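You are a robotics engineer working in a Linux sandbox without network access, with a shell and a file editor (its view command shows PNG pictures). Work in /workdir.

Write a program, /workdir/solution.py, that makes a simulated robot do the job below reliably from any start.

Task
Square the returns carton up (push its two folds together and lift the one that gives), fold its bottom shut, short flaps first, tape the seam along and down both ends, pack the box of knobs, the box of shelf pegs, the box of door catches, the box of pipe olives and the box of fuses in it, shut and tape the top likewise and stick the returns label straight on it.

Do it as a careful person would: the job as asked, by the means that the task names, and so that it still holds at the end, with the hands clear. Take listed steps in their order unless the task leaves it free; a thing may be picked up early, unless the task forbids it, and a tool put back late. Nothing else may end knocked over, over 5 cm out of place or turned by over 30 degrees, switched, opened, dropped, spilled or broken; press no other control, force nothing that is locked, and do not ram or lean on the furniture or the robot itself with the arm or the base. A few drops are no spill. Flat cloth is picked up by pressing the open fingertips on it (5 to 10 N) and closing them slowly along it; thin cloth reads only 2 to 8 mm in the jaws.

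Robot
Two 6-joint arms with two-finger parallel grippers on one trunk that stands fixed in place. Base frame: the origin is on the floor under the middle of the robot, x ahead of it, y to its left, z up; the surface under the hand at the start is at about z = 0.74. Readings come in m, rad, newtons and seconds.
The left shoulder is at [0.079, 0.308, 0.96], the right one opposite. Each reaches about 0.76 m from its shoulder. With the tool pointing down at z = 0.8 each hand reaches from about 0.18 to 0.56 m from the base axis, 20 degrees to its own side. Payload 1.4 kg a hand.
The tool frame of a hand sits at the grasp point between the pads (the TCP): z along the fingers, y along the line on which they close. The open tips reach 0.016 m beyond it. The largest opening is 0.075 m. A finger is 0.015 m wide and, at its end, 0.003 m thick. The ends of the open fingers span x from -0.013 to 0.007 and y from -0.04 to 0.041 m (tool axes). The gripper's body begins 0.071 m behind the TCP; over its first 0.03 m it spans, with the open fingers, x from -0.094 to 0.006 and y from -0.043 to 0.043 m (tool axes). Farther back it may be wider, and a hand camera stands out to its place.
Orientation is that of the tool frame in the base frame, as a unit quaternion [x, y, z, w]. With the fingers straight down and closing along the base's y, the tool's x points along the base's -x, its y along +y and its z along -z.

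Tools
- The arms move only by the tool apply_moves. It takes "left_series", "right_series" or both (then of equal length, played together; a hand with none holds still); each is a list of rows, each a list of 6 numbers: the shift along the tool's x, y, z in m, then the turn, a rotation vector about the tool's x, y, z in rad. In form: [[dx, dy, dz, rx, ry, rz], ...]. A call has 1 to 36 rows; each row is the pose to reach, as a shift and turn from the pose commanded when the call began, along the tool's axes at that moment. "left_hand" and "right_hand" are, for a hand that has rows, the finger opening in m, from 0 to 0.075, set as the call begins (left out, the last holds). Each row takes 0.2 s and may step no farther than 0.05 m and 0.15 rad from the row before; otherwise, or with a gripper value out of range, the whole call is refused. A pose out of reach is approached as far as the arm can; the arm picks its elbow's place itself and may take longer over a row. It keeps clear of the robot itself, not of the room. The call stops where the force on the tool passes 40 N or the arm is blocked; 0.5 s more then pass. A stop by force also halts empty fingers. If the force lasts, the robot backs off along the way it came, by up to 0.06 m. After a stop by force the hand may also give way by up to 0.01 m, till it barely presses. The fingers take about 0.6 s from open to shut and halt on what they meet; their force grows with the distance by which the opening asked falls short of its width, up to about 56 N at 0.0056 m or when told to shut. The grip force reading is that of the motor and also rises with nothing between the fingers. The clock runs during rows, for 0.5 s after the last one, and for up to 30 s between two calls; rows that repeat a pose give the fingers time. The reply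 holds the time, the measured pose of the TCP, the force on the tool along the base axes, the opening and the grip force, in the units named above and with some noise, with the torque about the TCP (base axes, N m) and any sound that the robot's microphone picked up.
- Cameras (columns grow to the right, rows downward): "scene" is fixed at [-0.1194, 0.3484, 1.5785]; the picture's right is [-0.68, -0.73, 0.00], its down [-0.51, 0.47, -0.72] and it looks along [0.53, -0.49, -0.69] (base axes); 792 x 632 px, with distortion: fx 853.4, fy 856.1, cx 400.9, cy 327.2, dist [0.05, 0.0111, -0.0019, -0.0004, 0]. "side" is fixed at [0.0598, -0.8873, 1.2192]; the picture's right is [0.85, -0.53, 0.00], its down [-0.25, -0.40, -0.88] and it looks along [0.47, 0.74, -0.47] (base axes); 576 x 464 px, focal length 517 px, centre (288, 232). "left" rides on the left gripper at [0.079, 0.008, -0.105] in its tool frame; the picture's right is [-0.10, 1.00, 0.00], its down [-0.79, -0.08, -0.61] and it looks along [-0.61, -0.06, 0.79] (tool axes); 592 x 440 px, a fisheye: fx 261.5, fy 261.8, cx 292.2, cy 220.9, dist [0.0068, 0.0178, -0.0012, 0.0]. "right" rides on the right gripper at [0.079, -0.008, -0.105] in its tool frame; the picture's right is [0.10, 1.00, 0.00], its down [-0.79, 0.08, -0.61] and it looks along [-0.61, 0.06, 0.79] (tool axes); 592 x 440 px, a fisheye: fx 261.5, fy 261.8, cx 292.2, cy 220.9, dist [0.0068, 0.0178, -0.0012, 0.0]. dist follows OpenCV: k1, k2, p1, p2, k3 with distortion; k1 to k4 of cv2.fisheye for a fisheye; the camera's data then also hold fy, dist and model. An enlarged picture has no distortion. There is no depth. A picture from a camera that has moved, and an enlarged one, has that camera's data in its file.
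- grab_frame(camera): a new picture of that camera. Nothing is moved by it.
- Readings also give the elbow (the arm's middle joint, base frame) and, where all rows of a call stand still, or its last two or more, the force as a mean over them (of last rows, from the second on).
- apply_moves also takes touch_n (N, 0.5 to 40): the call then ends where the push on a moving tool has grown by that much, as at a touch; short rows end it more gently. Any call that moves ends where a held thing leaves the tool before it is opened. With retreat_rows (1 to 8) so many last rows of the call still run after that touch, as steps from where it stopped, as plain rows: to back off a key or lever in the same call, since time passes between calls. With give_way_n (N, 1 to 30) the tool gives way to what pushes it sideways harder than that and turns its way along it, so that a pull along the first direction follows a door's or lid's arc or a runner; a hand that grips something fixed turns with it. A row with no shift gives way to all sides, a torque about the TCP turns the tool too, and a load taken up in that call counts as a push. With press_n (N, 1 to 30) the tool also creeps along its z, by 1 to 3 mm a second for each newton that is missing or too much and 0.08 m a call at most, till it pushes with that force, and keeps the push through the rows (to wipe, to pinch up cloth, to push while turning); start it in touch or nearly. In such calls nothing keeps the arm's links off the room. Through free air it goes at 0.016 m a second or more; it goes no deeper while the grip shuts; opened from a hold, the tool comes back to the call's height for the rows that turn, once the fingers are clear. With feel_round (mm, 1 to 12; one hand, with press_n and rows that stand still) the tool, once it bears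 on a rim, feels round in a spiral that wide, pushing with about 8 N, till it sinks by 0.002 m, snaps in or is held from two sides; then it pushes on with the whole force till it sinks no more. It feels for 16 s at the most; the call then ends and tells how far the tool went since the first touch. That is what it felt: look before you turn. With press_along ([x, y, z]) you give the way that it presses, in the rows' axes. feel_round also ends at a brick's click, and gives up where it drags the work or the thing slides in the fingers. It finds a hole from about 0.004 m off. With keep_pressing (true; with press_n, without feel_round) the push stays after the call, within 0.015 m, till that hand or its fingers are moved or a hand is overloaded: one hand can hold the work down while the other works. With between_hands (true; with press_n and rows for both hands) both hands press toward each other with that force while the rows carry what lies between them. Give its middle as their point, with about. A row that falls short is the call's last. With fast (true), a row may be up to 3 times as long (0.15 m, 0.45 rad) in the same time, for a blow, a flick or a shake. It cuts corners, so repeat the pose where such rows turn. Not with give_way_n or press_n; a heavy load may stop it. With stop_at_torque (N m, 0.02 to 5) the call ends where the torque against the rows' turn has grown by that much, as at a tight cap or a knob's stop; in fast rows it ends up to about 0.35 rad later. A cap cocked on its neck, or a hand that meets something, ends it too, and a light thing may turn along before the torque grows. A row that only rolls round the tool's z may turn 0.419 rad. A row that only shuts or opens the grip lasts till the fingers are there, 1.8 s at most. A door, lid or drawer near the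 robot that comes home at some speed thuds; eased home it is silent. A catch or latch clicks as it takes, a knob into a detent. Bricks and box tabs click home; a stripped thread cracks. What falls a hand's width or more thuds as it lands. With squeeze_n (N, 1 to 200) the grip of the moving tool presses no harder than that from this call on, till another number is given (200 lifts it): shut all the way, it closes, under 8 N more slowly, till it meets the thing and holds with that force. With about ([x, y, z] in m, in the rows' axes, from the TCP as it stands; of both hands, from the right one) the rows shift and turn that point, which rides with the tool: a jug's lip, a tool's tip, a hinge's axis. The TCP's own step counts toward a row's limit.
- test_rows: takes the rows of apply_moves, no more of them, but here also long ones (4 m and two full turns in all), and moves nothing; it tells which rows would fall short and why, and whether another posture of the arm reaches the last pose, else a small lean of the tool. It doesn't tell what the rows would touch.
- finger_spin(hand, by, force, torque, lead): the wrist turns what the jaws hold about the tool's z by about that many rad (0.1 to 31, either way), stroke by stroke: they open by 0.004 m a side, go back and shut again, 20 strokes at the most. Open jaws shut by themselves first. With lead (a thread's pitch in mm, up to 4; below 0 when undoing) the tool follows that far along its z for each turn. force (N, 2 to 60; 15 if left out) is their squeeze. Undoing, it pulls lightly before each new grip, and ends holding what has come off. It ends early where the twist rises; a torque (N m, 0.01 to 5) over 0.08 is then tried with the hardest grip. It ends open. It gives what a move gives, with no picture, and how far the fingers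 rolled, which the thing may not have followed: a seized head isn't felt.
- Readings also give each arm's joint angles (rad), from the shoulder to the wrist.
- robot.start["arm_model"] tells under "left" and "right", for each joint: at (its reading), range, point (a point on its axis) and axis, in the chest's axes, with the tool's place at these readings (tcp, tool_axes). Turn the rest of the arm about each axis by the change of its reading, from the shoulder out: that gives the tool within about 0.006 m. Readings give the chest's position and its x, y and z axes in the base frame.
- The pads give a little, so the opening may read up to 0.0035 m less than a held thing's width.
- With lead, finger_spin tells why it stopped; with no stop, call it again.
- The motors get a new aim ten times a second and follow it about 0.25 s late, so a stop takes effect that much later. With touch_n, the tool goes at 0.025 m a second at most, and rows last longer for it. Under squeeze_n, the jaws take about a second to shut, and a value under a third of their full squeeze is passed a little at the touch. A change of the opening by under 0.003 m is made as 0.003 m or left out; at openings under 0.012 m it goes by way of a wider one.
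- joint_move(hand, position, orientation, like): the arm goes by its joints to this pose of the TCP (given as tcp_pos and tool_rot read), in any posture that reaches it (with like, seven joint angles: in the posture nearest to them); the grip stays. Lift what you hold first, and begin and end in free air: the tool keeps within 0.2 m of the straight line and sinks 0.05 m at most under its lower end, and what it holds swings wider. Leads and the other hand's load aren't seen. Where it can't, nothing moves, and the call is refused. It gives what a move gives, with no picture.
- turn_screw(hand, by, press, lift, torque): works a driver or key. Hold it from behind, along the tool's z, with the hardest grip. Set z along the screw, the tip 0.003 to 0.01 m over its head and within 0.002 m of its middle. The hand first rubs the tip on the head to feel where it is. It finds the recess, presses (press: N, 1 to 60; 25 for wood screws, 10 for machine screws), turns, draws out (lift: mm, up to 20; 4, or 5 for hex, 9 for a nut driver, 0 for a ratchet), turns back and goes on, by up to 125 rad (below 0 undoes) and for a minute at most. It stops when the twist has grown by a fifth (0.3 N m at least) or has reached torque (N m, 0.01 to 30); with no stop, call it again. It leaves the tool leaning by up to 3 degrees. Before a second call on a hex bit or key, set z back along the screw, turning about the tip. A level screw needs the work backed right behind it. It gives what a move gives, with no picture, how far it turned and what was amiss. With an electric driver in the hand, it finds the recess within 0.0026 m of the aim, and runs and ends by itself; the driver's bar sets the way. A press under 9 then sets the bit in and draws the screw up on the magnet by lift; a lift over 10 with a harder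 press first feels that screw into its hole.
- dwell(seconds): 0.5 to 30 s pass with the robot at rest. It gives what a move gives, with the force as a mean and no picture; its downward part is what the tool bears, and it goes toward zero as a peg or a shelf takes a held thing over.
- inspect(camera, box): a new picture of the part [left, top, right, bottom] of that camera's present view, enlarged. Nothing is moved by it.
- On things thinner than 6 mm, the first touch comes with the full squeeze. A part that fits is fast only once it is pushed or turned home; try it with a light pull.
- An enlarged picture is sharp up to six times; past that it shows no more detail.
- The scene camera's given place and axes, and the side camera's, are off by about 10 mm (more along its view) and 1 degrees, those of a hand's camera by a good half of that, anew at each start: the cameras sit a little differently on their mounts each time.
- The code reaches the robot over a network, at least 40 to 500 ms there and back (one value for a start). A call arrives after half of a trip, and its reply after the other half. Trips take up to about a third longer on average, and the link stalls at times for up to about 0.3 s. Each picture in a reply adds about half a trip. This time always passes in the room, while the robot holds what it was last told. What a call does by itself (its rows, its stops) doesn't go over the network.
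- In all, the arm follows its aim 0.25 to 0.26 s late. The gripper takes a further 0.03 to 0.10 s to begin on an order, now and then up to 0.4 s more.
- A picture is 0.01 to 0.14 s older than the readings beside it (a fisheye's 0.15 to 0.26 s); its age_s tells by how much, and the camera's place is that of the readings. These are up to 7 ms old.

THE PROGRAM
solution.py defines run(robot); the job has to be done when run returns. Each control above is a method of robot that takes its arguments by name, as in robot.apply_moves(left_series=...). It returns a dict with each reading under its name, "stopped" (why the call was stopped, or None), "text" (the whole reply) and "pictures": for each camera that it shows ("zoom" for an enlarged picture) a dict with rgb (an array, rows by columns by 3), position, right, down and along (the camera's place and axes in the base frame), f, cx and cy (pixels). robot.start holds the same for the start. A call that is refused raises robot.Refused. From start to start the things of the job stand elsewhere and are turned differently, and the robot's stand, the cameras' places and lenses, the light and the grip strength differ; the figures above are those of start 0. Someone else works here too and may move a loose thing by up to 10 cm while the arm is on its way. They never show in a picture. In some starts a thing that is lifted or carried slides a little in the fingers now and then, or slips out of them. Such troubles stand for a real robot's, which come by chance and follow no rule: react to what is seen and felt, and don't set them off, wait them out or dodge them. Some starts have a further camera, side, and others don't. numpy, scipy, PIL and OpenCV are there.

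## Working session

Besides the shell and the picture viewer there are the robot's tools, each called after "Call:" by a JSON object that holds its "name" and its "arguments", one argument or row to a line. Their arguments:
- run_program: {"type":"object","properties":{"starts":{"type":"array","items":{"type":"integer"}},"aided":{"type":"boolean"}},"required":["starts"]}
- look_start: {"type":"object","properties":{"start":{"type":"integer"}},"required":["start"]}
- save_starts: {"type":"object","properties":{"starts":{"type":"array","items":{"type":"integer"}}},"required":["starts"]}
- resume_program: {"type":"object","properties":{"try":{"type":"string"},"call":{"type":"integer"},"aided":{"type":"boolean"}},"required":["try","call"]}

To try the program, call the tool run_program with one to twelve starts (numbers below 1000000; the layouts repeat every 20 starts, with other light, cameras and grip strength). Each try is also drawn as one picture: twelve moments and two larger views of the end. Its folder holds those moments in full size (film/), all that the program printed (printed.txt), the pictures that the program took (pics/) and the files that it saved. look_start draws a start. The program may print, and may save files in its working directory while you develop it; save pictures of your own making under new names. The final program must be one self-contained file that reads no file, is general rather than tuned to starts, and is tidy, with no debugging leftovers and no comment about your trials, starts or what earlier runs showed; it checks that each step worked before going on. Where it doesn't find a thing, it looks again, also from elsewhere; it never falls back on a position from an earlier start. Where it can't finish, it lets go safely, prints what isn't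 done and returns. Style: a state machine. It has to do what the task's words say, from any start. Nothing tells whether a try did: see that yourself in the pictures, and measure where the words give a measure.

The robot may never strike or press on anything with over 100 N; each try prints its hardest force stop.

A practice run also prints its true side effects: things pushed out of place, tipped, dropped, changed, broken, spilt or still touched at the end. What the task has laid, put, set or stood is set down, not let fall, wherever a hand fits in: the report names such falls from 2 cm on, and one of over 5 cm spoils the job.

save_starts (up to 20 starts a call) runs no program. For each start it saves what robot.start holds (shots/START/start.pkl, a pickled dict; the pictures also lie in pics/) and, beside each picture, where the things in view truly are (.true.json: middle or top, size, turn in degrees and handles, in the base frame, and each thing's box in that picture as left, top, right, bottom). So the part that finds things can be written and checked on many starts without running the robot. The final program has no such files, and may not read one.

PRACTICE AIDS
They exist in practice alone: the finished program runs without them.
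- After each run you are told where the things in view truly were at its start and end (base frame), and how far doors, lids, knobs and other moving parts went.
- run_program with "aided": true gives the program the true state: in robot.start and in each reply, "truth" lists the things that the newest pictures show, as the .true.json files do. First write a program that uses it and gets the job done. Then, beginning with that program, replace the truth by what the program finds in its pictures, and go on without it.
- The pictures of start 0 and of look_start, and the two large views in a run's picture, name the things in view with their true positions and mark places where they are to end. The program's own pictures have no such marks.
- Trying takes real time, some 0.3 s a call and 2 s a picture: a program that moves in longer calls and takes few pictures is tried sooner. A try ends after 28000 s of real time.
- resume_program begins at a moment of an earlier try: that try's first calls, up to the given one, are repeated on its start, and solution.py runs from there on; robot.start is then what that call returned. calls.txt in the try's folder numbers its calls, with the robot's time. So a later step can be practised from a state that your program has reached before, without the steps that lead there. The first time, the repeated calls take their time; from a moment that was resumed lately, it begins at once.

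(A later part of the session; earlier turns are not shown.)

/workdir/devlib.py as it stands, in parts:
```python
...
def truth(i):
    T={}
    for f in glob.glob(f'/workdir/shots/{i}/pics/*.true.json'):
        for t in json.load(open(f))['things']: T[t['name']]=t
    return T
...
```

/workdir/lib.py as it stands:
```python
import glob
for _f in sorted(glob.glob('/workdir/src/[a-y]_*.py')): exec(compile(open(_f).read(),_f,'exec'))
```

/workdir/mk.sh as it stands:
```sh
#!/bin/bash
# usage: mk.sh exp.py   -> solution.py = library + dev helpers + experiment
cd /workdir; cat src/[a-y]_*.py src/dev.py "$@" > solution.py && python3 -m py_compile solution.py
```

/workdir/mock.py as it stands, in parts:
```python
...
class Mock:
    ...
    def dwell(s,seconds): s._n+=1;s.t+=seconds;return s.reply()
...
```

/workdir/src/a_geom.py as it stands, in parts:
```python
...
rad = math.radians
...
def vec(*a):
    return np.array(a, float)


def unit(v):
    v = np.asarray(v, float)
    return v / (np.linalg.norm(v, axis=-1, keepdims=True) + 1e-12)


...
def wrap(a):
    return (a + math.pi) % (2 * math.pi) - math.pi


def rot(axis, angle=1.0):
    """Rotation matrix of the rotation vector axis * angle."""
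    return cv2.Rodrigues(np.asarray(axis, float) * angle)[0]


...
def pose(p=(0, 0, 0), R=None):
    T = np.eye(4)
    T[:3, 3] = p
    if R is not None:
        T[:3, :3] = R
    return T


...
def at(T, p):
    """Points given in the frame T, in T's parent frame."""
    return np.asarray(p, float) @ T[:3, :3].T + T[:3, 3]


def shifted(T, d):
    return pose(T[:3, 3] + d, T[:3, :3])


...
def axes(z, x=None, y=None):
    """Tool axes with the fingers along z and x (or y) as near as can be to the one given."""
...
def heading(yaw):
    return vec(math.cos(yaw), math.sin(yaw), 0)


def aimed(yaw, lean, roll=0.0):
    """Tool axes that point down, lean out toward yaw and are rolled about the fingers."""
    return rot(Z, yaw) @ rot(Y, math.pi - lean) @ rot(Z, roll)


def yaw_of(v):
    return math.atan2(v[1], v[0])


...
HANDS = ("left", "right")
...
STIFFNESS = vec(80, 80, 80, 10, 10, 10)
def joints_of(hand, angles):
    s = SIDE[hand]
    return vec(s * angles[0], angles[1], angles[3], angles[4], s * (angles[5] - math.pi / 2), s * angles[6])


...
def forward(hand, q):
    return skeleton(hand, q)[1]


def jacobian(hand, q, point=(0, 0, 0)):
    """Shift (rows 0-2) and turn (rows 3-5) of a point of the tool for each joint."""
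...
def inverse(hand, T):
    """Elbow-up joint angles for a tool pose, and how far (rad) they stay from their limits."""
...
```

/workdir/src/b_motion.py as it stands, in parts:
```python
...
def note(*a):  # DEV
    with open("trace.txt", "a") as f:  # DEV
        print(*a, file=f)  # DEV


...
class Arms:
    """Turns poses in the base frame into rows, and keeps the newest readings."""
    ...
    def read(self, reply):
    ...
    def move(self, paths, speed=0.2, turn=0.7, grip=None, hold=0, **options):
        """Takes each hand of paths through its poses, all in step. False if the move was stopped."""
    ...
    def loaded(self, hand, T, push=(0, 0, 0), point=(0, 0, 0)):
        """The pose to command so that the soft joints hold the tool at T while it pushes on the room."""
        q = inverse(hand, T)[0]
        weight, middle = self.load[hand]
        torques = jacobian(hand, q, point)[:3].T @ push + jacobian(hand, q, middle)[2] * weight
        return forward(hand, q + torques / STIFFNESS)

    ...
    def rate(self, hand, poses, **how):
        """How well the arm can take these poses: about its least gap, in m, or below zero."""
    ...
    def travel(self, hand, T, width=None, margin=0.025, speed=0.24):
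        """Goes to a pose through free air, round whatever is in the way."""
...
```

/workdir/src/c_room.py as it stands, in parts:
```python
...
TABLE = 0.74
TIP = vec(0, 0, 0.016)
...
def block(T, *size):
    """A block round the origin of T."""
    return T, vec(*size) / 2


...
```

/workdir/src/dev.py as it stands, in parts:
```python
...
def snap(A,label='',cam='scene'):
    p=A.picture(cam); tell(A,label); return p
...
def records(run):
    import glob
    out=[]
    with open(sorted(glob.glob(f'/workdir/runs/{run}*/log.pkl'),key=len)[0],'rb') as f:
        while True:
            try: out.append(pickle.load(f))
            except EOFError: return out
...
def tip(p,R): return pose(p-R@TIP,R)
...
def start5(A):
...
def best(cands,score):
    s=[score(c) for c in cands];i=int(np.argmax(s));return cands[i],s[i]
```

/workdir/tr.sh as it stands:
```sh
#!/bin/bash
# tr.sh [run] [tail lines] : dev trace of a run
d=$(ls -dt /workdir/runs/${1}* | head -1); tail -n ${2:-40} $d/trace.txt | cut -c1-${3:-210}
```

View /workdir/tmp/a.png

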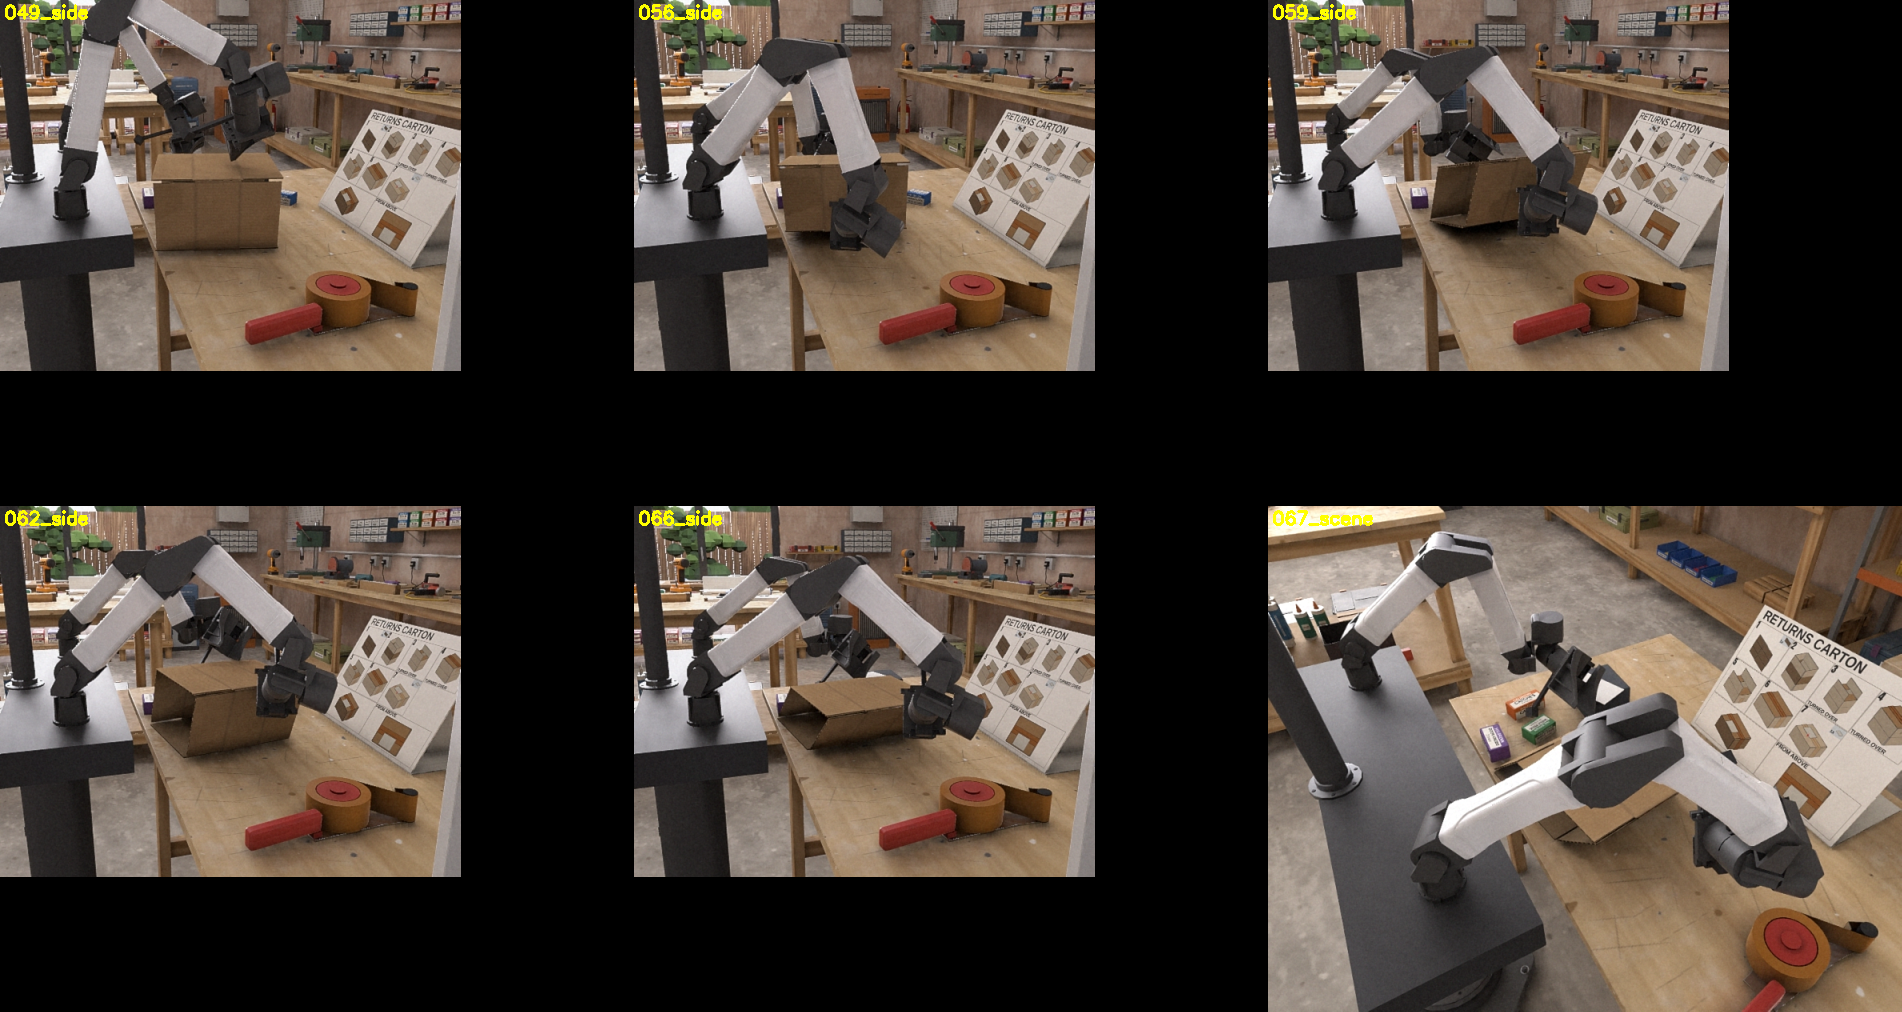

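```bash
cd /workdir
cat > tmp/o.py <<'E'
import sys; sys.path.insert(0,'/workdir')
from lib import *
exec(open('/workdir/src/dev.py').read())
for run in sys.argv[1:]:
  for r in records(run):
    s=f"{r['n']} "
    for h in HANDS:
        q=joints_of(h,r['reply'][h+'_joint angles']);qa=inverse(h,r['aim'][h])[0]
        J=jacobian(h,q,TIP)[:3];w=1/np.sqrt(STIFFNESS)
        F=np.linalg.lstsq(J.T*w[:,None],(qa-q)*STIFFNESS*w,rcond=None)[0]
        s+=f"{h[0]} {at(forward(h,q),TIP).round(3)} F={F.round(1)} "
    print(s)
E
python3 tmp/o.py 007 008 009| tail -22; grep -h == runs/00[789]*/printed.txt | sed 's/inside.*|//; s/ [a-z][bt]f=-*0//g' | cut -c1-110; cat exp/e5.py
```

```text
2 l [ 0.424 -0.056  0.863] F=[ 0.7 -1.8 -1.8] r [ 0.422 -0.498  0.862] F=[ 0.5 -0.4 -0.9] 
3 l [ 0.43  -0.061  0.767] F=[ 0. -1. -2.] r [ 0.428 -0.502  0.769] F=[ 0.2 -0.3 -3.6] 
4 l [ 0.421 -0.056  0.746] F=[ 0.7 -1.3 -4.1] r [ 0.428 -0.502  0.742] F=[ 0.1 -0.2 -2.9] 
5 l [ 0.422 -0.07   0.747] F=[ 0.8 -4.9 -4.8] r [ 0.426 -0.485  0.742] F=[-0.3  2.5  0.6] 
7 l [ 0.422 -0.072  0.748] F=[  0.9 -11.6  -4.9] r [ 0.425 -0.481  0.742] F=[-0.3  8.9  0.5] 
9 l [ 0.422 -0.072  0.748] F=[  0.9 -11.6  -4.9] r [ 0.425 -0.48   0.757] F=[-0.6  9.   3. ] 
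11 l [ 0.421 -0.073  0.749] F=[  0.9 -16.4  -4.8] r [ 0.424 -0.478  0.758] F=[-0.5 13.6  2.2] 
13 l [ 0.421 -0.073  0.749] F=[  0.9 -16.4  -4.8] r [ 0.418 -0.474  0.777] F=[ 0.2 13.1  2.2] 
13 l [ 0.421 -0.062  0.748] F=[-0.6 -0.7 -0.6] r [ 0.418 -0.464  0.807] F=[0.5 7.8 3. ] 
15 l [ 0.422 -0.051  0.748] F=[ 0.4 -3.5 -4.1] r [ 0.429 -0.434  0.873] F=[ 0.2 10.1  0.9] 
17 l [ 0.422 -0.051  0.748] F=[ 0.5 -3.7 -4.2] r [ 0.42  -0.305  0.896] F=[0.3 2.  1.1] 
19 l [ 0.422 -0.051  0.748] F=[ 0.5 -3.7 -4.2] r [ 0.422 -0.246  0.889] F=[ 0.1  2.2 -0.5] 
21 l [ 0.422 -0.051  0.748] F=[ 0.4 -3.6 -4.2] r [ 0.418 -0.311  0.908] F=[0.5 0.6 0.6] 
23 l [ 0.421 -0.051  0.748] F=[ 0.6 -3.8 -4.3] r [ 0.427 -0.354  0.952] F=[ 0.   0.1 -0.2] 
22 l [ 0.422 -0.051  0.748] F=[ 0.5 -4.  -4.5] r [ 0.417 -0.415  0.825] F=[ 0.3  0.  -0.5] 
24 l [ 0.422 -0.05   0.748] F=[ 0.5 -3.9 -4.3] r [ 0.42  -0.245  0.883] F=[0.  1.4 0.1] 
26 l [0.367 0.099 0.835] F=[-0.7  0.8  0.8] r [ 0.419 -0.244  0.883] F=[-0.1  1.1  0.2] 
27 l [0.366 0.099 0.835] F=[-0.6  0.4  0.6] r [ 0.415 -0.188  0.845] F=[ 1.1  2.8 -3.9] 
29 l [0.366 0.099 0.835] F=[-0.6  0.4  0.6] r [ 0.416 -0.372  0.867] F=[ 0.3 -0.2  0.1] 
31 l [0.366 0.099 0.834] F=[-0.5  0.3  0.7] r [ 0.439 -0.148  0.887] F=[ 0.8 -2.7 -9.5] 
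33 l [0.366 0.099 0.834] F=[-0.5  0.3  0.7] r [ 0.452 -0.134  0.877] F=[-0.   0.  -0.1] 
35 l [0.366 0.099 0.834] F=[-0.5  0.7  0.9] r [ 0.451 -0.134  0.877] F=[ 0.1  0.  -0.1] 
== F 3 h 0 [6] carton [0.424, -0.184, 0.742] yaw -90.0 tilt 0  rw=2 lw=2 bw=178
== F 10 h 0 [8] carton [0.424, -0.184, 0.742] yaw -90.0 tilt 0  rw=2 lw=2 bw=178
== F 10 h 0.02 [10] carton [0.424, -0.184, 0.746] yaw -91.0 tilt 2  rw=2 lw=2 bw=178
== F 15 h 0.02 [12] carton [0.424, -0.184, 0.747] yaw -90.0 tilt 2  rw=2 lw=2 bw=178
== F 15 h 0.04 [14] carton [0.422, -0.184, 0.742] yaw -91.0 tilt 0  rw=14 lw=14 bw=166
== end [15] carton [0.422, -0.184, 0.742] yaw -91.0 tilt 0  rw=14 lw=14 bw=166
== end [16] carton [0.422, -0.184, 0.742] yaw -91.0 tilt 0  rw=14 lw=14 bw=166
== end [17] carton [0.422, -0.184, 0.742] yaw -91.0 tilt 0  rw=14 lw=14 bw=166
== arc 30 [14] carton [0.422, -0.177, 0.751] yaw -91.0 tilt 4  rw=13 lw=13 bw=167
== arc 60 [16] carton [0.426, -0.164, 0.769] yaw -90.0 tilt 13  lw=16 rw=16 bw=164
== arc 90 [18] carton [0.418, -0.167, 0.744] yaw -90.0 tilt 0  lw=86 rw=86 bw=94
== arc 110 [20] carton [0.415, -0.167, 0.745] yaw -91.0 tilt 1  rw=108 lw=108 bw=72
== back 7cm [22] carton [0.417, -0.168, 0.746] yaw -91.0 tilt 2  lw=84 rw=84 bw=96
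== released [24] carton [0.418, -0.168, 0.742] yaw -90.0 tilt 0  lw=39 bw=141 fbf=1
== later [26] carton [0.418, -0.168, 0.742] yaw -90.0 tilt 0  lw=39 bw=141 fbf=1
== held [21] carton [0.415, -0.167, 0.744] yaw -91.0 tilt 1  rw=109 lw=109 bw=71
== back 35 [23] carton [0.415, -0.168, 0.742] yaw -91.0 tilt 0  rw=51 lw=51 bw=129
== 112 [25] carton [0.414, -0.169, 0.743] yaw -92.0 tilt 1  rw=111 lw=111 bw=69
== 140 [28] carton [0.402, -0.104, 0.742] yaw -100.0 tilt 0  rw=113 lw=113 bw=67
== back 60 [30] carton [0.407, -0.1, 0.742] yaw -97.0 tilt 0  rw=54 lw=54 bw=126
== 140 [32] carton [0.403, -0.133, 0.742] yaw -100.0 tilt 0  rw=130 lw=130 bw=50
== 170 [34] carton [0.413, -0.135, 0.742] yaw -100.0 tilt 0  lbf=1 rw=135 lw=135 bw=45 ftf=1
== back 70 [36] carton [0.414, -0.135, 0.742] yaw -100.0 tilt 0  lbf=2 rw=135 lw=135 bw=45 ftf=1
== later [38] carton [0.414, -0.135, 0.742] yaw -100.0 tilt 0  lbf=2 rw=135 lw=135 bw=45 ftf=1
def run(robot):
    A=resume(robot,'008',19)
    u=heading(rad(-90)); v=np.cross(Z,u); o=vec(0.418,-0.168,0.74)
    D=o+0.12*u+Z*0.0036
    def P(a,r=0.15,out=0.008,F=0):
        e=u*math.cos(rad(a))+Z*math.sin(rad(a)); n=u*math.sin(rad(a))-Z*math.cos(rad(a))
        k=rad(np.interp(a,[30,90,120,170],[45,35,35,10]))
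        Rr=axes(-u*math.sin(k)+v*0.3-Z*math.cos(k),x=-v)
        return A.loaded('right',tip(D+r*e+out*n,Rr),-F*Z,TIP)
    def arc(a,b,**k): A.move({'right':[P(x,**k) for x in np.linspace(a,b,20)]},speed=0.06)
    A.robot.dwell(seconds=10); snap(A,'held','side')
    arc(108,35); snap(A,'back 35','side')
    arc(35,112); snap(A,'112','side')
    A.move({'left':shifted(A.aim['left'],vec(-0.05,0.15,0.1))})
    arc(112,140,F=2); snap(A,'140','side')
    arc(140,60,out=0.012); snap(A,'back 60','side')
    arc(60,140); snap(A,'140','side')
    arc(140,170,F=2); snap(A,'170','side')
    arc(170,70,out=0.012); snap(A,'back 70','side')
    A.robot.dwell(seconds=3)
    snap(A,'later')
```

```bash
cd /workdir; cat > exp/e11.py <<'E'
def run(robot):
    A=Arms(robot); start5(A)
    u=heading(rad(-90)); v=np.cross(Z,u); o=vec(0.425,-0.195,0.74)
    def lean(k,out): return axes(u*math.sin(rad(k))+v*out-Z*math.cos(rad(k)),x=-v)
    Rl,Rr=lean(25,0.2),lean(2,0.1)
    pl=o-0.138*u; pr=o+0.305*u
    A.travel('left',tip(pl+0.03*Z,Rl),0);A.travel('right',tip(pr+0.03*Z,Rr),0)
    A.move({'left':A.loaded('left',tip(pl+0.007*Z,Rl),-3*Z,TIP),'right':tip(pr-0.005*Z,Rr)},speed=0.05)
    def poses(a,F,shift=0,down=None,h=None):
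        D=o+(0.12+shift)*u+Z*0.0036; Af=D-0.24*u
        C=D+0.17*(u*math.cos(rad(a))+Z*math.sin(rad(a)))
        R=lean(-np.interp(a,[14,60,100,135],[-2,12,50,45]),np.interp(a,[60,100],[0.1,0.3]))
        d=unit(Af-C) if down is None else -u*math.cos(rad(down))-Z*math.sin(rad(down))
        p=C+0.004*(R@vec(0,1,0))*np.sign((R@vec(0,1,0))@(u+Z))+R[:,2]*np.interp(a,[2,14,100],[0.006,0.010,0.018])
        L=tip(Af-0.004*u+Z*0.003,lean(np.interp(a,[14,100],[25,45]),0.2))
        return A.loaded('left',L,-d@u*F*u-Z*3,TIP),A.loaded('right',tip(p,R),d*F,TIP)
    def go(P,**k): return A.move({'left':[p[0] for p in P],'right':[p[1] for p in P]},**k)
    go([poses(2,3)],speed=0.05);go([poses(2,16)],speed=0.06,turn=0.3)
    def Fa(a): return min(16,0.45/(0.1*math.sin(rad(min(a,75)))))
    def sh(a): return np.interp(a,[50,100],[0,0.03])
    last=2
    for a in (16,30,45,70,100):
        go([poses(b,Fa(b),sh(b)) for b in np.linspace(last,a,10)[1:]],speed=0.05);last=a
        snap(A,f'arc {a}','side')
    A.move({'right':poses(100,6,0.03,75)[1]},speed=0.04)
    A.move({'left':[shifted(A.now['left'],-0.02*u+0.02*Z),shifted(A.now['left'],-0.12*u+0.13*Z)]},speed=0.1)
    snap(A,'left gone','side')
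    A.move({'right':[poses(b,6,0.03,75)[1] for b in range(100,137,4)]},speed=0.05,hold=20)
    snap(A,'overbent','side')
    A.move({'right':[poses(b,np.interp(b,[90,136],[1,6]),0.03,75)[1] for b in range(136,87,-4)]},speed=0.05)
    A.move({'right':shifted(A.aim['right'],0.04*Z+0.02*u)},speed=0.05)
    snap(A,'free','side'); A.robot.dwell(seconds=4); snap(A,'later','side')
E
./mk.sh exp/e11.py && python3 mock.py 5
```

```text
sim time 45.00000000000001 calls 26
```

Call:
{"name": "run_program", "arguments": {
  "starts": [5],
  "aided": true
}}

```text
start 5: the program ran to its end; ended at 50 s after 26 calls; force stops 0; side effects: none; picture: runs/015_start5/film.png
truly, at the start (base frame, m): returns carton middle [0.425, -0.195, 0.742], turned -90.0 degrees; box of knobs middle [0.269, 0.078, 0.758], turned -95.0 degrees; returns carton inside top [0.38, -0.195, 0.828], turned -90.0 degrees; box of shelf pegs middle [0.381, 0.075, 0.755], turned -163.0 degrees; box of door catches middle [0.388, 0.18, 0.757], turned 10.0 degrees; box of pipe olives middle [0.635, -0.014, 0.756], turned 130.0 degrees; box of fuses middle [0.55, -0.007, 0.754], turned 2.0 degrees; returns label middle [0.53, 0.105, 0.815], turned -90.0 degrees; returns carton left bottom flap middle [0.335, -0.16, 0.749], turned to 0.0 degrees (shut 90.0, open 0.0); returns carton front bottom flap middle [0.331, -0.195, 0.742], turned to 0.0 degrees (shut 90.0, open 0.0); returns carton left wall middle [0.425, -0.16, 0.749], turned to 2.0 degrees (shut 90.0, open 0.0); returns carton back bottom flap middle [0.331, -0.365, 0.752], turned to 0.0 degrees (shut 90.0, open 0.0); returns carton right bottom flap middle [0.335, -0.4, 0.745], turned to -0.0 degrees (shut 90.0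, open 0.0); returns carton back wall middle [0.425, -0.365, 0.752], turned to 178.0 degrees (shut 90.0, open 0.0); returns carton left top flap middle [0.515, -0.16, 0.749], turned to 0.0 degrees (shut 90.0, open 0.0); returns carton front top flap middle [0.519, -0.195, 0.742], turned to 0.0 degrees (shut 90.0, open 0.0)
truly, at the end (base frame, m): returns carton middle [0.415, -0.097, 0.742], turned -100.0 degrees; box of knobs middle [0.269, 0.078, 0.758], turned -95.0 degrees; returns carton inside top [0.371, -0.089, 0.828], turned -100.0 degrees; box of shelf pegs middle [0.381, 0.075, 0.755], turned -163.0 degrees; box of door catches middle [0.388, 0.18, 0.757], turned 10.0 degrees; box of pipe olives middle [0.635, -0.014, 0.756], turned 130.0 degrees; box of fuses middle [0.56, 0.025, 0.754], turned 0.0 degrees; returns label middle [0.53, 0.105, 0.815], turned -90.0 degrees; returns carton left wall middle [0.423, -0.056, 0.777], turned to 21.5 degrees (shut 90.0, open 0.0); returns carton left bottom flap middle [0.334, -0.04, 0.777], turned to -0.0 degrees (shut 90.0, open 0.0); returns carton back top flap middle [0.48, -0.269, 0.808], turned to 0.0 degrees (shut 90.0, open 0.0); returns carton left top flap middle [0.511, -0.072, 0.776], turned to 1.0 degrees (shut 90.0, open 0.0); label feeder middle [0.556, 0.105, 0.777], turned -90.0 degrees; returns carton back wall middle [0.388, -0.253, 0.808], turned to 158.5 degrees (shut 90.0, open 0.0); returns carton right top flap middle [0.469, -0.309, 0.774], turned to 0.8 degrees (shut 90.0, open 0.0); returns carton right wall middle [0.38, -0.294, 0.773], turned to 21.5 degrees (shut 90.0, open 0.0)
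truly, parts that move: returns carton left bottom flap turns from 90 (shut) to 0 (open) degrees: 0 at the start, 0 to 0 on the way, -0 at the end; returns carton front bottom flap turns from 90 (shut) to 0 (open) degrees: 0 at the start, 0 to 0 on the way, 0 at the end; returns carton left wall turns from 90 (shut) to 0 (open) degrees: 2 at the start, 2 to 67.2 on the way, 21.5 at the end; returns carton back bottom flap turns from 90 (shut) to 0 (open) degrees: 0 at the start, 0 to 0 on the way, 0 at the end; returns carton right bottom flap turns from 90 (shut) to 0 (open) degrees: -0 at the start, -0 to -0 on the way, -0 at the end; returns carton back wall turns from 90 (shut) to 0 (open) degrees: 178 at the start, 112.8 to 178 on the way, 158.5 at the end; returns carton left top flap turns from 90 (shut) to 0 (open) degrees: 0 at the start, 0 to 5.2 on the way, 1 at the end; returns carton front top flap turns from 90 (shut) to 0 (open) degrees: 0 at the start, 0 to 0 on the way, 0 at the end
```

```bash
cd /workdir; sed -i 's/^for run in sys.argv\[1:\]:/for run in sys.argv[1:2]:/' tmp/o.py; python3 tmp/o.py 015 | tail -15; ./tr.sh 015 60 | grep "==\|stopped" | sed 's/inside.*|//; s/ [a-z][bt]f=-*[01]//g'
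```

```text
2 l [ 0.426 -0.058  0.778] F=[ 0.7 -1.2 -2.7] r [ 0.422 -0.498  0.773] F=[ 0.5 -0.5 -1.7] 
3 l [ 0.418 -0.05   0.745] F=[ 1.1 -1.6 -4.4] r [ 0.427 -0.503  0.742] F=[ 0.3 -0.1 -3. ] 
4 l [ 0.418 -0.071  0.746] F=[ 0.9 -3.2 -3.5] r [ 0.427 -0.487  0.742] F=[-0.2  2.7  0.5] 
5 l [ 0.418 -0.076  0.749] F=[  0.9 -15.6  -3.8] r [ 0.426 -0.481  0.742] F=[-0.4 14.6  0.3] 
6 l [ 0.418 -0.076  0.749] F=[  0.9 -15.4  -3.7] r [ 0.422 -0.476  0.771] F=[-0.1 15.4  2.1] 
8 l [ 0.418 -0.073  0.748] F=[ 1.  -8.9 -3.9] r [ 0.417 -0.466  0.808] F=[0.9 9.4 1.9] 
10 l [ 0.418 -0.072  0.748] F=[ 1.1 -6.5 -4.1] r [ 0.419 -0.444  0.844] F=[1.  7.4 0.6] 
12 l [ 0.417 -0.072  0.747] F=[ 2.2 -9.5 -7.7] r [ 0.425 -0.379  0.884] F=[ 0.   3.  -0.2] 
14 l [ 0.425 -0.082  0.748] F=[  2.6 -13.6 -10.4] r [ 0.425 -0.298  0.892] F=[0.1 1.5 0.8] 
16 l [ 0.426 -0.087  0.748] F=[  1.8 -11.   -8.4] r [ 0.425 -0.305  0.882] F=[-0.1  0.5 -0. ] 
17 l [0.428 0.031 0.874] F=[-1.   2.3  2.3] r [ 0.425 -0.305  0.882] F=[-0.3  0.2  0.2] 
19 l [0.428 0.031 0.874] F=[-0.9  2.1  2.2] r [ 0.42  -0.226  0.829] F=[ 1.2  4.  -2.6] 
20 l [0.427 0.031 0.874] F=[-0.8  2.1  2.1] r [ 0.42  -0.226  0.829] F=[ 1.2  4.  -2.6] 
22 l [0.428 0.032 0.874] F=[-0.9  1.8  2. ] r [ 0.426 -0.341  0.895] F=[ 0.1 -1.   0.5] 
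23 l [0.428 0.032 0.874] F=[-0.9  1.8  2. ] r [ 0.429 -0.361  0.938] F=[-0.2 -0.7 -0.2] 
== arc 16 [7] carton [0.422, -0.186, 0.742] yaw -90.0 tilt 0  rw=12 lw=12 bw=168
== arc 30 [9] carton [0.417, -0.186, 0.742] yaw -90.0 tilt 0  lw=25 rw=25 bw=155
== arc 45 [11] carton [0.417, -0.186, 0.742] yaw -90.0 tilt 0  lw=40 rw=40 bw=140
== arc 70 [13] carton [0.418, -0.187, 0.742] yaw -90.0 tilt 0  lw=67 rw=67 bw=113
== arc 100 [15] carton [0.424, -0.183, 0.804] yaw -91.0 tilt 30  rw=51 lw=51 bw=129
== left gone [18] carton [0.419, -0.149, 0.785] yaw -89.0 tilt 21  rw=41 bw=139 lw=41
== overbent [21] carton [0.415, -0.093, 0.767] yaw -100.0 tilt 12  rw=63 lw=63 ltf=5 bw=117
== free [24] carton [0.415, -0.097, 0.742] yaw -100.0 tilt 0  lw=22 bw=158 rw=22
== later [26] carton [0.415, -0.097, 0.742] yaw -100.0 tilt 0  lw=22 bw=158 rw=22
```

```bash
cd /workdir
cat > exp/lib1.py <<'E'
def square(A,o,yaw):
    u=heading(yaw); v=np.cross(Z,u)
    def lean(k,out,x): return axes(u*math.sin(rad(k))+v*out-Z*math.cos(rad(k)),x=x)
    def poses(a,F,shift=0,down=None,off=0):
        D=o+(0.12+shift)*u+Z*0.0036; Af=D-0.24*u
        C=D+0.17*(u*math.cos(rad(a))+Z*math.sin(rad(a)))
        R=lean(np.interp(a,[2,16,45,90,120],[-8,-5,12,35,40]),0.1,-u)
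        d=unit(Af-C) if down is None else -u*math.cos(rad(down))-Z*math.sin(rad(down))
        p=C-R[:,0]*(0.006+off)+R[:,2]*np.interp(a,[2,14,45,100],[0.006,0.012,0.02,0.028])
        L=tip(Af-(0.004+off)*u+Z*np.interp(a,[45,70],[0.003,0.012]),lean(np.interp(a,[14,100],[25,45]),0.2,-v))
        return A.loaded('left',L,-d@u*F*u-Z*np.interp(a,[30,60],[3,0]),TIP),A.loaded('right',tip(p,R),d*F,TIP)
    def go(P,**k): return A.move({'left':[p[0] for p in P],'right':[p[1] for p in P]},**k)
    L,R=poses(2,0,off=0.014)
    A.travel('left',shifted(L,0.035*Z),0);A.travel('right',shifted(R,0.03*Z),0)
    go([(L,shifted(R,-0.008*Z))],speed=0.05)
    go([poses(2,3)],speed=0.05);go([poses(2,16)],speed=0.06,turn=0.3)
    def Fa(a): return min(16,0.5/(0.1*math.sin(rad(min(a,65)))))
    def sh(a): return np.interp(a,[70,105],[0,0.03])
    def dn(a): return None if a<60 else a/2.4+np.interp(a,[60,105],[0,25])
    last=2
    for a in (45,105):
        go([poses(b,Fa(b),sh(b),dn(b)) for b in np.linspace(last,a,24)[1:]],speed=0.05);last=a
        snap(A,f'arc {a}','side')
    A.move({'left':[shifted(A.now['left'],-0.02*u+0.02*Z),shifted(A.now['left'],-0.13*u+0.13*Z)]},speed=0.1)
    A.move({'right':[poses(b,6,0.03,75)[1] for b in range(105,138,4)]},speed=0.05,hold=20)
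    snap(A,'overbent','side')
    A.move({'right':[poses(b,np.interp(b,[90,136],[0,6]),0.03,75)[1] for b in range(137,86,-4)]},speed=0.05)
    A.move({'right':shifted(A.aim['right'],0.04*Z+0.03*u)},speed=0.05)
    snap(A,'free','side'); A.robot.dwell(seconds=4); snap(A,'later','side')
E
cat > exp/e12.py <<'E'
def run(robot):
    A=Arms(robot); start5(A)
    square(A,vec(0.425,-0.195,0.74),rad(-90))
E
./mk.sh exp/lib1.py exp/e12.py && python3 mock.py 5; cat > st.sh <<'E'
#!/bin/bash
# st.sh RUN N : tips, forces and truth lines
cd /workdir; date; python3 tmp/o.py $1 | tail -${2:-15}; ./tr.sh $1 400 400| grep "==\|stopped\|hand" | sed 's/inside.*|//; s/ [a-z][bt]f=-*[01]\b//g; s/ [rl] p=.*w=[0-9.]* |//' | cut -c1-160 | tail -${3:-12}
E
chmod +x st.sh
```

```text
!!!!!! REACH call 11 {'right': (-0.01, 16, array([0.39, 0.57, 1.7 , 1.07, 0.61, 2.07]))}
!!!!!! REACH call 12 {'right': (-0.01, 0, array([0.39, 0.57, 1.7 , 1.07, 0.61, 2.07]))}
!!!!!! REACH call 14 {'right': (0.01, 0, array([0.38, 0.55, 1.71, 1.07, 0.61, 2.05]))}
sim time 40.800000000000004 calls 18
```

Call:
{"name": "run_program", "arguments": {
  "starts": [5],
  "aided": true
}}

```text
start 5: the program ran to its end; ended at 44 s after 18 calls; force stops 0; side effects: none; picture: runs/016_start5/film.png
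truly, at the start (base frame, m): returns carton middle [0.425, -0.195, 0.742], turned -90.0 degrees; box of knobs middle [0.269, 0.078, 0.758], turned -95.0 degrees; returns carton inside top [0.38, -0.195, 0.828], turned -90.0 degrees; box of shelf pegs middle [0.381, 0.075, 0.755], turned -163.0 degrees; box of door catches middle [0.388, 0.18, 0.757], turned 10.0 degrees; box of pipe olives middle [0.635, -0.014, 0.756], turned 130.0 degrees; box of fuses middle [0.55, -0.007, 0.754], turned 2.0 degrees; returns label middle [0.53, 0.105, 0.815], turned -90.0 degrees; returns carton left bottom flap middle [0.335, -0.16, 0.749], turned to 0.0 degrees (shut 90.0, open 0.0); returns carton front bottom flap middle [0.331, -0.195, 0.742], turned to 0.0 degrees (shut 90.0, open 0.0); returns carton left wall middle [0.425, -0.16, 0.749], turned to 2.0 degrees (shut 90.0, open 0.0); returns carton back bottom flap middle [0.331, -0.365, 0.752], turned to 0.0 degrees (shut 90.0, open 0.0); returns carton right bottom flap middle [0.335, -0.4, 0.745], turned to -0.0 degrees (shut 90.0, open 0.0); returns carton back wall middle [0.425, -0.365, 0.752], turned to 178.0 degrees (shut 90.0, open 0.0); returns carton left top flap middle [0.515, -0.16, 0.749], turned to 0.0 degrees (shut 90.0, open 0.0); returns carton front top flap middle [0.519, -0.195, 0.742], turned to 0.0 degrees (shut 90.0, open 0.0)
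truly, at the end (base frame, m): returns carton middle [0.426, -0.218, 0.742], turned -91.0 degrees; box of knobs middle [0.269, 0.078, 0.758], turned -95.0 degrees; returns carton inside top [0.381, -0.217, 0.829], turned -91.0 degrees; box of shelf pegs middle [0.381, 0.075, 0.755], turned -163.0 degrees; box of door catches middle [0.388, 0.18, 0.757], turned 10.0 degrees; box of pipe olives middle [0.635, -0.014, 0.756], turned 130.0 degrees; box of fuses middle [0.55, -0.007, 0.754], turned 2.0 degrees; returns label middle [0.53, 0.105, 0.815], turned -90.0 degrees; returns carton back wall middle [0.424, -0.387, 0.752], turned to 178.0 degrees (shut 90.0, open 0.0); returns carton right wall middle [0.423, -0.423, 0.745], turned to 2.0 degrees (shut 90.0, open 0.0); label feeder middle [0.556, 0.105, 0.777], turned -90.0 degrees; returns carton back bottom flap middle [0.33, -0.386, 0.752], turned to 0.0 degrees (shut 90.0, open 0.0); returns carton back top flap middle [0.517, -0.389, 0.752], turned to 0.0 degrees (shut 90.0, open 0.0); returns carton right bottom flap middle [0.333, -0.421, 0.745], turned to 0.0 degrees (shut 90.0, open 0.0); returns carton right top flap middle [0.513, -0.424, 0.745], turned to 0.0 degrees (shut 90.0, open 0.0); returns carton left wall middle [0.426, -0.182, 0.749], turned to 2.0 degrees (shut 90.0, open 0.0)
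truly, parts that move: returns carton left bottom flap turns from 90 (shut) to 0 (open) degrees: 0 at the start, 0 to 0 on the way, 0 at the end; returns carton front bottom flap turns from 90 (shut) to 0 (open) degrees: 0 at the start, 0 to 0 on the way, -0 at the end; returns carton left wall turns from 90 (shut) to 0 (open) degrees: 2 at the start, 2 to 2 on the way, 2 at the end; returns carton back bottom flap turns from 90 (shut) to 0 (open) degrees: 0 at the start, 0 to 0 on the way, 0 at the end; returns carton right bottom flap turns from 90 (shut) to 0 (open) degrees: -0 at the start, -0 to -0 on the way, 0 at the end; returns carton back wall turns from 90 (shut) to 0 (open) degrees: 178 at the start, 178 to 178 on the way, 178 at the end; returns carton left top flap turns from 90 (shut) to 0 (open) degrees: 0 at the start, 0 to 0 on the way, 0 at the end; returns carton front top flap turns from 90 (shut) to 0 (open) degrees: 0 at the start, 0 to 0 on the way, -0 at the end
```

```bash
cd /workdir; ./st.sh 016
```

```text
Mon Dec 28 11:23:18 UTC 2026
1 l [ 0.419 -0.049  0.776] F=[ 0.5 -1.1 -3. ] r [ 0.282 -0.179  1.002] F=[-0.1 -0.  -0. ] 
2 l [ 0.419 -0.049  0.775] F=[ 0.5 -1.  -2.7] r [ 0.423 -0.499  0.774] F=[ 0.7 -0.5 -1.4] 
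3 l [ 0.419 -0.048  0.746] F=[ 1.1 -2.3 -5.2] r [ 0.427 -0.505  0.747] F=[ 1.5  0.5 -5.9] 
4 l [ 0.419 -0.07   0.748] F=[ 1.1 -3.9 -4.6] r [ 0.426 -0.484  0.749] F=[ 0.3  2.3 -2.3] 
5 l [ 0.416 -0.15   0.793] F=[ 0.3 -1.3 -0.3] r [ 0.396 -0.397  0.762] F=[ 0.3  1.6 -1.3] 
6 l [ 0.42  -0.102  0.757] F=[-0.6  1.8  2.5] r [ 0.411 -0.404  0.834] F=[-0.2 -0.   1.7] 
8 l [ 0.423 -0.108  0.766] F=[ 0.9 -2.2 -2. ] r [ 0.418 -0.309  0.875] F=[ 0.3 -0.  -0.8] 
10 l [0.425 0.021 0.89 ] F=[-1.   2.1  2.3] r [ 0.418 -0.309  0.874] F=[ 0.3  0.  -0.6] 
11 l [0.426 0.021 0.891] F=[-1.1  1.8  2.1] r [ 0.418 -0.234  0.826] F=[ 0.3  0.7 -0.3] 
12 l [0.426 0.021 0.891] F=[-1.1  1.8  2.1] r [ 0.418 -0.234  0.826] F=[ 0.3  0.7 -0.3] 
14 l [0.426 0.021 0.892] F=[-1.   1.8  1.9] r [ 0.428 -0.367  0.893] F=[-0.4  0.1  1.3] 
15 l [0.425 0.021 0.891] F=[-0.9  1.7  2. ] r [ 0.425 -0.397  0.927] F=[-0.6  0.8  3.2] 
== arc 45 [7] carton [0.426, -0.218, 0.742] yaw -91.0 tilt 0  lw=2 bw=178 rw=2
== arc 105 [9] carton [0.426, -0.218, 0.742] yaw -91.0 tilt 0  lw=2 bw=178 rw=2
== overbent [13] carton [0.426, -0.218, 0.742] yaw -91.0 tilt 0  lw=2 bw=178
== free [16] carton [0.426, -0.218, 0.742] yaw -91.0 tilt 0  bw=178 rw=2 lw=2
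== later [18] carton [0.426, -0.218, 0.742] yaw -91.0 tilt 0  bw=178 rw=2 lw=2
```

```bash
cd /workdir; ls runs/016_start5/film; sed -n 1,8p runs/016_start5/calls.txt; python3 -c "
import cv2,glob,numpy as np
fs=sorted(glob.glob('runs/016_start5/film/*.png'))[3:6]
ims=[cv2.imread(f) for f in fs];print(ims[0].shape)
cv2.imwrite('tmp/a.png',np.hstack([cv2.resize(i[i.shape[0]*3//10:i.shape[0]*8//10,i.shape[1]*3//10:i.shape[1]*8//10],(520,415),interpolation=cv2.INTER_CUBIC) for i in ims]))"
```

```text
00_0s.png
01_7s.png
02_7s.png
03_12s.png
04_19s.png
05_19s.png
06_30s.png
07_30s.png
08_37s.png
09_44s.png
10_44s.png
11_44s.png
1 3.8 s apply_moves
2 7.0 s apply_moves
3 8.5 s apply_moves
4 10.0 s apply_moves
5 12.3 s apply_moves
6 15.3 s apply_moves
7 15.6 s grab_frame
8 18.8 s apply_moves
(400, 640, 3)
```

View /workdir/tmp/a.png

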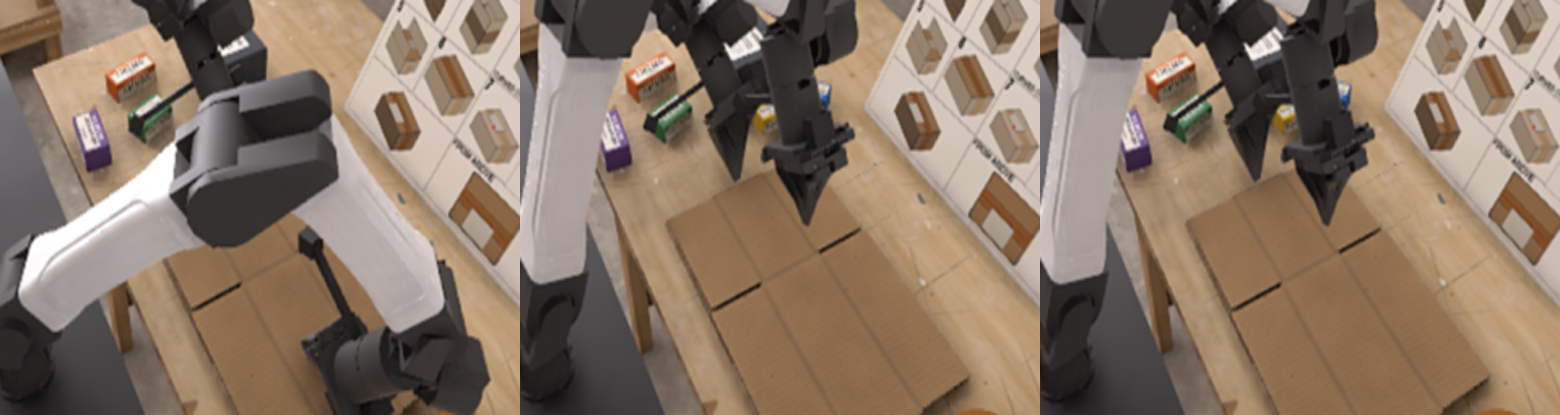

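```bash
cd /workdir
python3 - <<'E'
s=open('exp/lib1.py').read()
s=s.replace("R=lean(np.interp(a,[2,16,45,90,120],[-8,-5,12,35,40]),0.1,-u)","R=lean(np.interp(a,[2,20,45,90,120],[-2,-2,10,32,38]),0.1,-v)")
s=s.replace("p=C-R[:,0]*(0.006+off)+R[:,2]*np.interp(a,[2,14,45,100],[0.006,0.012,0.02,0.028])","deep=np.interp(a,[2,14,45,100],[0.006,0.012,0.02,0.028]);p=C-R[:,1]*(0.003+0.2*deep+off)+R[:,2]*deep")
open('exp/lib1.py','w').write(s)
E
./mk.sh exp/lib1.py exp/e12.py && python3 mock.py 5; sed -n 1,4p tmp/mock/trace.txt
```

```text
sim time 40.800000000000004 calls 18
    [0] t=3.7 l p=[ 0.414 -0.041  0.782] e=[0. 0. 0.] a=[0. 0. 0.] F=[0 0 0] w=0.0
    [1] t=6.4 r p=[ 0.424 -0.503  0.789] e=[ 0. -0.  0.] a=[ 0.  0. -0.] F=[0 0 0] w=0.0
    [2] t=7.9 l p=[ 0.414 -0.041  0.747] e=[0. 0. 0.] a=[0. 0. 0.] F=[0 0 0] w=0.0 r p=[ 0.424 -0.503  0.751] e=[-0. -0.  0.] a=[ 0.  0. -0.] F=[0 0 0] w=0.0
    [3] t=9.4 l p=[ 0.416 -0.072  0.756] e=[0. 0. 0.] a=[-0.  0. -0.] F=[0 0 0] w=0.0 r p=[ 0.42  -0.471  0.757] e=[-0.  0.  0.] a=[0. 0. 0.] F=[0 0 0] w=0.0
```

```bash
cd /workdir; cat >> exp/lib1.py <<'E'
def true_frame(A):
    c=A.truth['returns carton'];u=heading(rad(c['yaw']));w=A.truth.get('returns carton left wall') or A.truth['returns carton right wall'];a=rad(w['now'])
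    return pose(vec(*c['centre'])+0.085*(u*math.cos(a)+Z*math.sin(a)),rot(Z,rad(c['yaw'])))
def roll(A,K0,to,yaw,angle,span=(-0.1375,0.1375),F=5,off=(0,0.005),label=''):
    corners=np.array([(0,v,w) for v in span for w in(-0.087,0.087)]);mid=vec(0,(span[0]+span[1])/2,0)
    yaw0=yaw_of(K0[:3,0])
    def K(s,th,up=0):
        R=rot(Z,s*wrap(yaw-yaw0))@K0[:3,:3]@rot(X,th)
        return pose(vec(*(K0[:2,3]*(1-s)+np.array(to)*s),TABLE+up-(corners@R.T)[:,2].min()),R)
    path=[K(0,0),K(0,0,0.025),K(1,0,0.025)]+[K(1,t,0.025) for t in np.linspace(0,angle,12)[1:]]+[K(1,angle)]
    def L(c,k,o=0): return k@tip(vec(-0.123-o,*off),rot(X,c[0])@axes(X,y=Z)@rot(Y,c[1]))
    def R(c,k,o=0): return tip(at(k,(0.125+o,*off)),aimed(*c))
    def body(k): A.room.things['carton']=[block(k@pose(mid),0.244,span[1]-span[0],0.174)]
    def sc(h,f,c):
        r=[]
        for k in path[::2]:
            body(k);r.append(A.rate(h,[f(c,k)],touching=('carton',),other=None,width=0.07 if h=='left' else 0))
            if r[-1]<-0.5: break
        return min(r)
    cl,s=best([(rad(a),rad(b)) for a in range(-180,180,15) for b in range(-50,51,10)],lambda c:min(sc('left',L,c),0.03)-0.003*abs(c[1]));note('== left',np.degrees(cl),s)
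    cr,s=best([(rad(y),rad(l),rad(r)) for y in range(20,110,15) for l in range(30,91,15) for r in range(-180,180,45)],lambda c:sc('right',R,c));note('== right',np.degrees(cr),s)
    body(K0)
    A.travel('right',R(cr,path[0],0.035),0);A.travel('left',L(cl,path[0],0.035),0.07)
    def both(k,F,W): return A.loaded('left',L(cl,k),k[:3,0]*F+Z*W,TIP),A.loaded('right',R(cr,k),-k[:3,0]*F+Z*W,TIP)
    def go(ks,F=F,W=0.55,**o):
        P=[both(k,F,W) for k in ks];return A.move({'left':[p[0] for p in P],'right':[p[1] for p in P]},**o)
    go(path[:1],0,0,speed=0.06);go(path[:1],W=0,speed=0.06);snap(A,'squeezed','side')
    go(path[1:-1],speed=0.08,turn=0.5);snap(A,'turned','side')
    go(path[-1:],W=-0.5,speed=0.04);go(path[-1:],0,0,speed=0.04)
    A.move({'left':L(cl,path[-1],0.04),'right':R(cr,path[-1],0.04)},speed=0.08);snap(A,'stood','side')
    body(path[-1]);return path[-1]
E
cat > exp/e12.py <<'E'
def run(robot):
    A=Arms(robot); start5(A)
    square(A,vec(0.425,-0.195,0.74),rad(-90))
    if 'Mock' in str(robot): K=pose((0.42,-0.215,0.827),rot(Z,rad(-90)))
    else:
        K=true_frame(A)
        if A.truth['returns carton left wall']['now']<60: return
    roll(A,K,(0.44,-0.2),rad(-80),-math.pi/2);snap(A,'stood')
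E
sed -i "s/snap(A,'free','side'); A.robot.dwell(seconds=4); snap(A,'later','side')/snap(A,'free','side'); A.robot.dwell(seconds=2); snap(A,'later','scene')/" exp/lib1.py
./mk.sh exp/lib1.py exp/e12.py && time python3 mock.py 5; grep "== left\|== right" tmp/mock/trace.txt | cut -c1-80
```

```text
sim time 59.6 calls 30
== left [-60.  30.] 0.02030089029518887
== right [  65.   60. -180.] 0.03683699652865547
real	0m2.069s
user	0m2.101s
sys	0m0.098s
```

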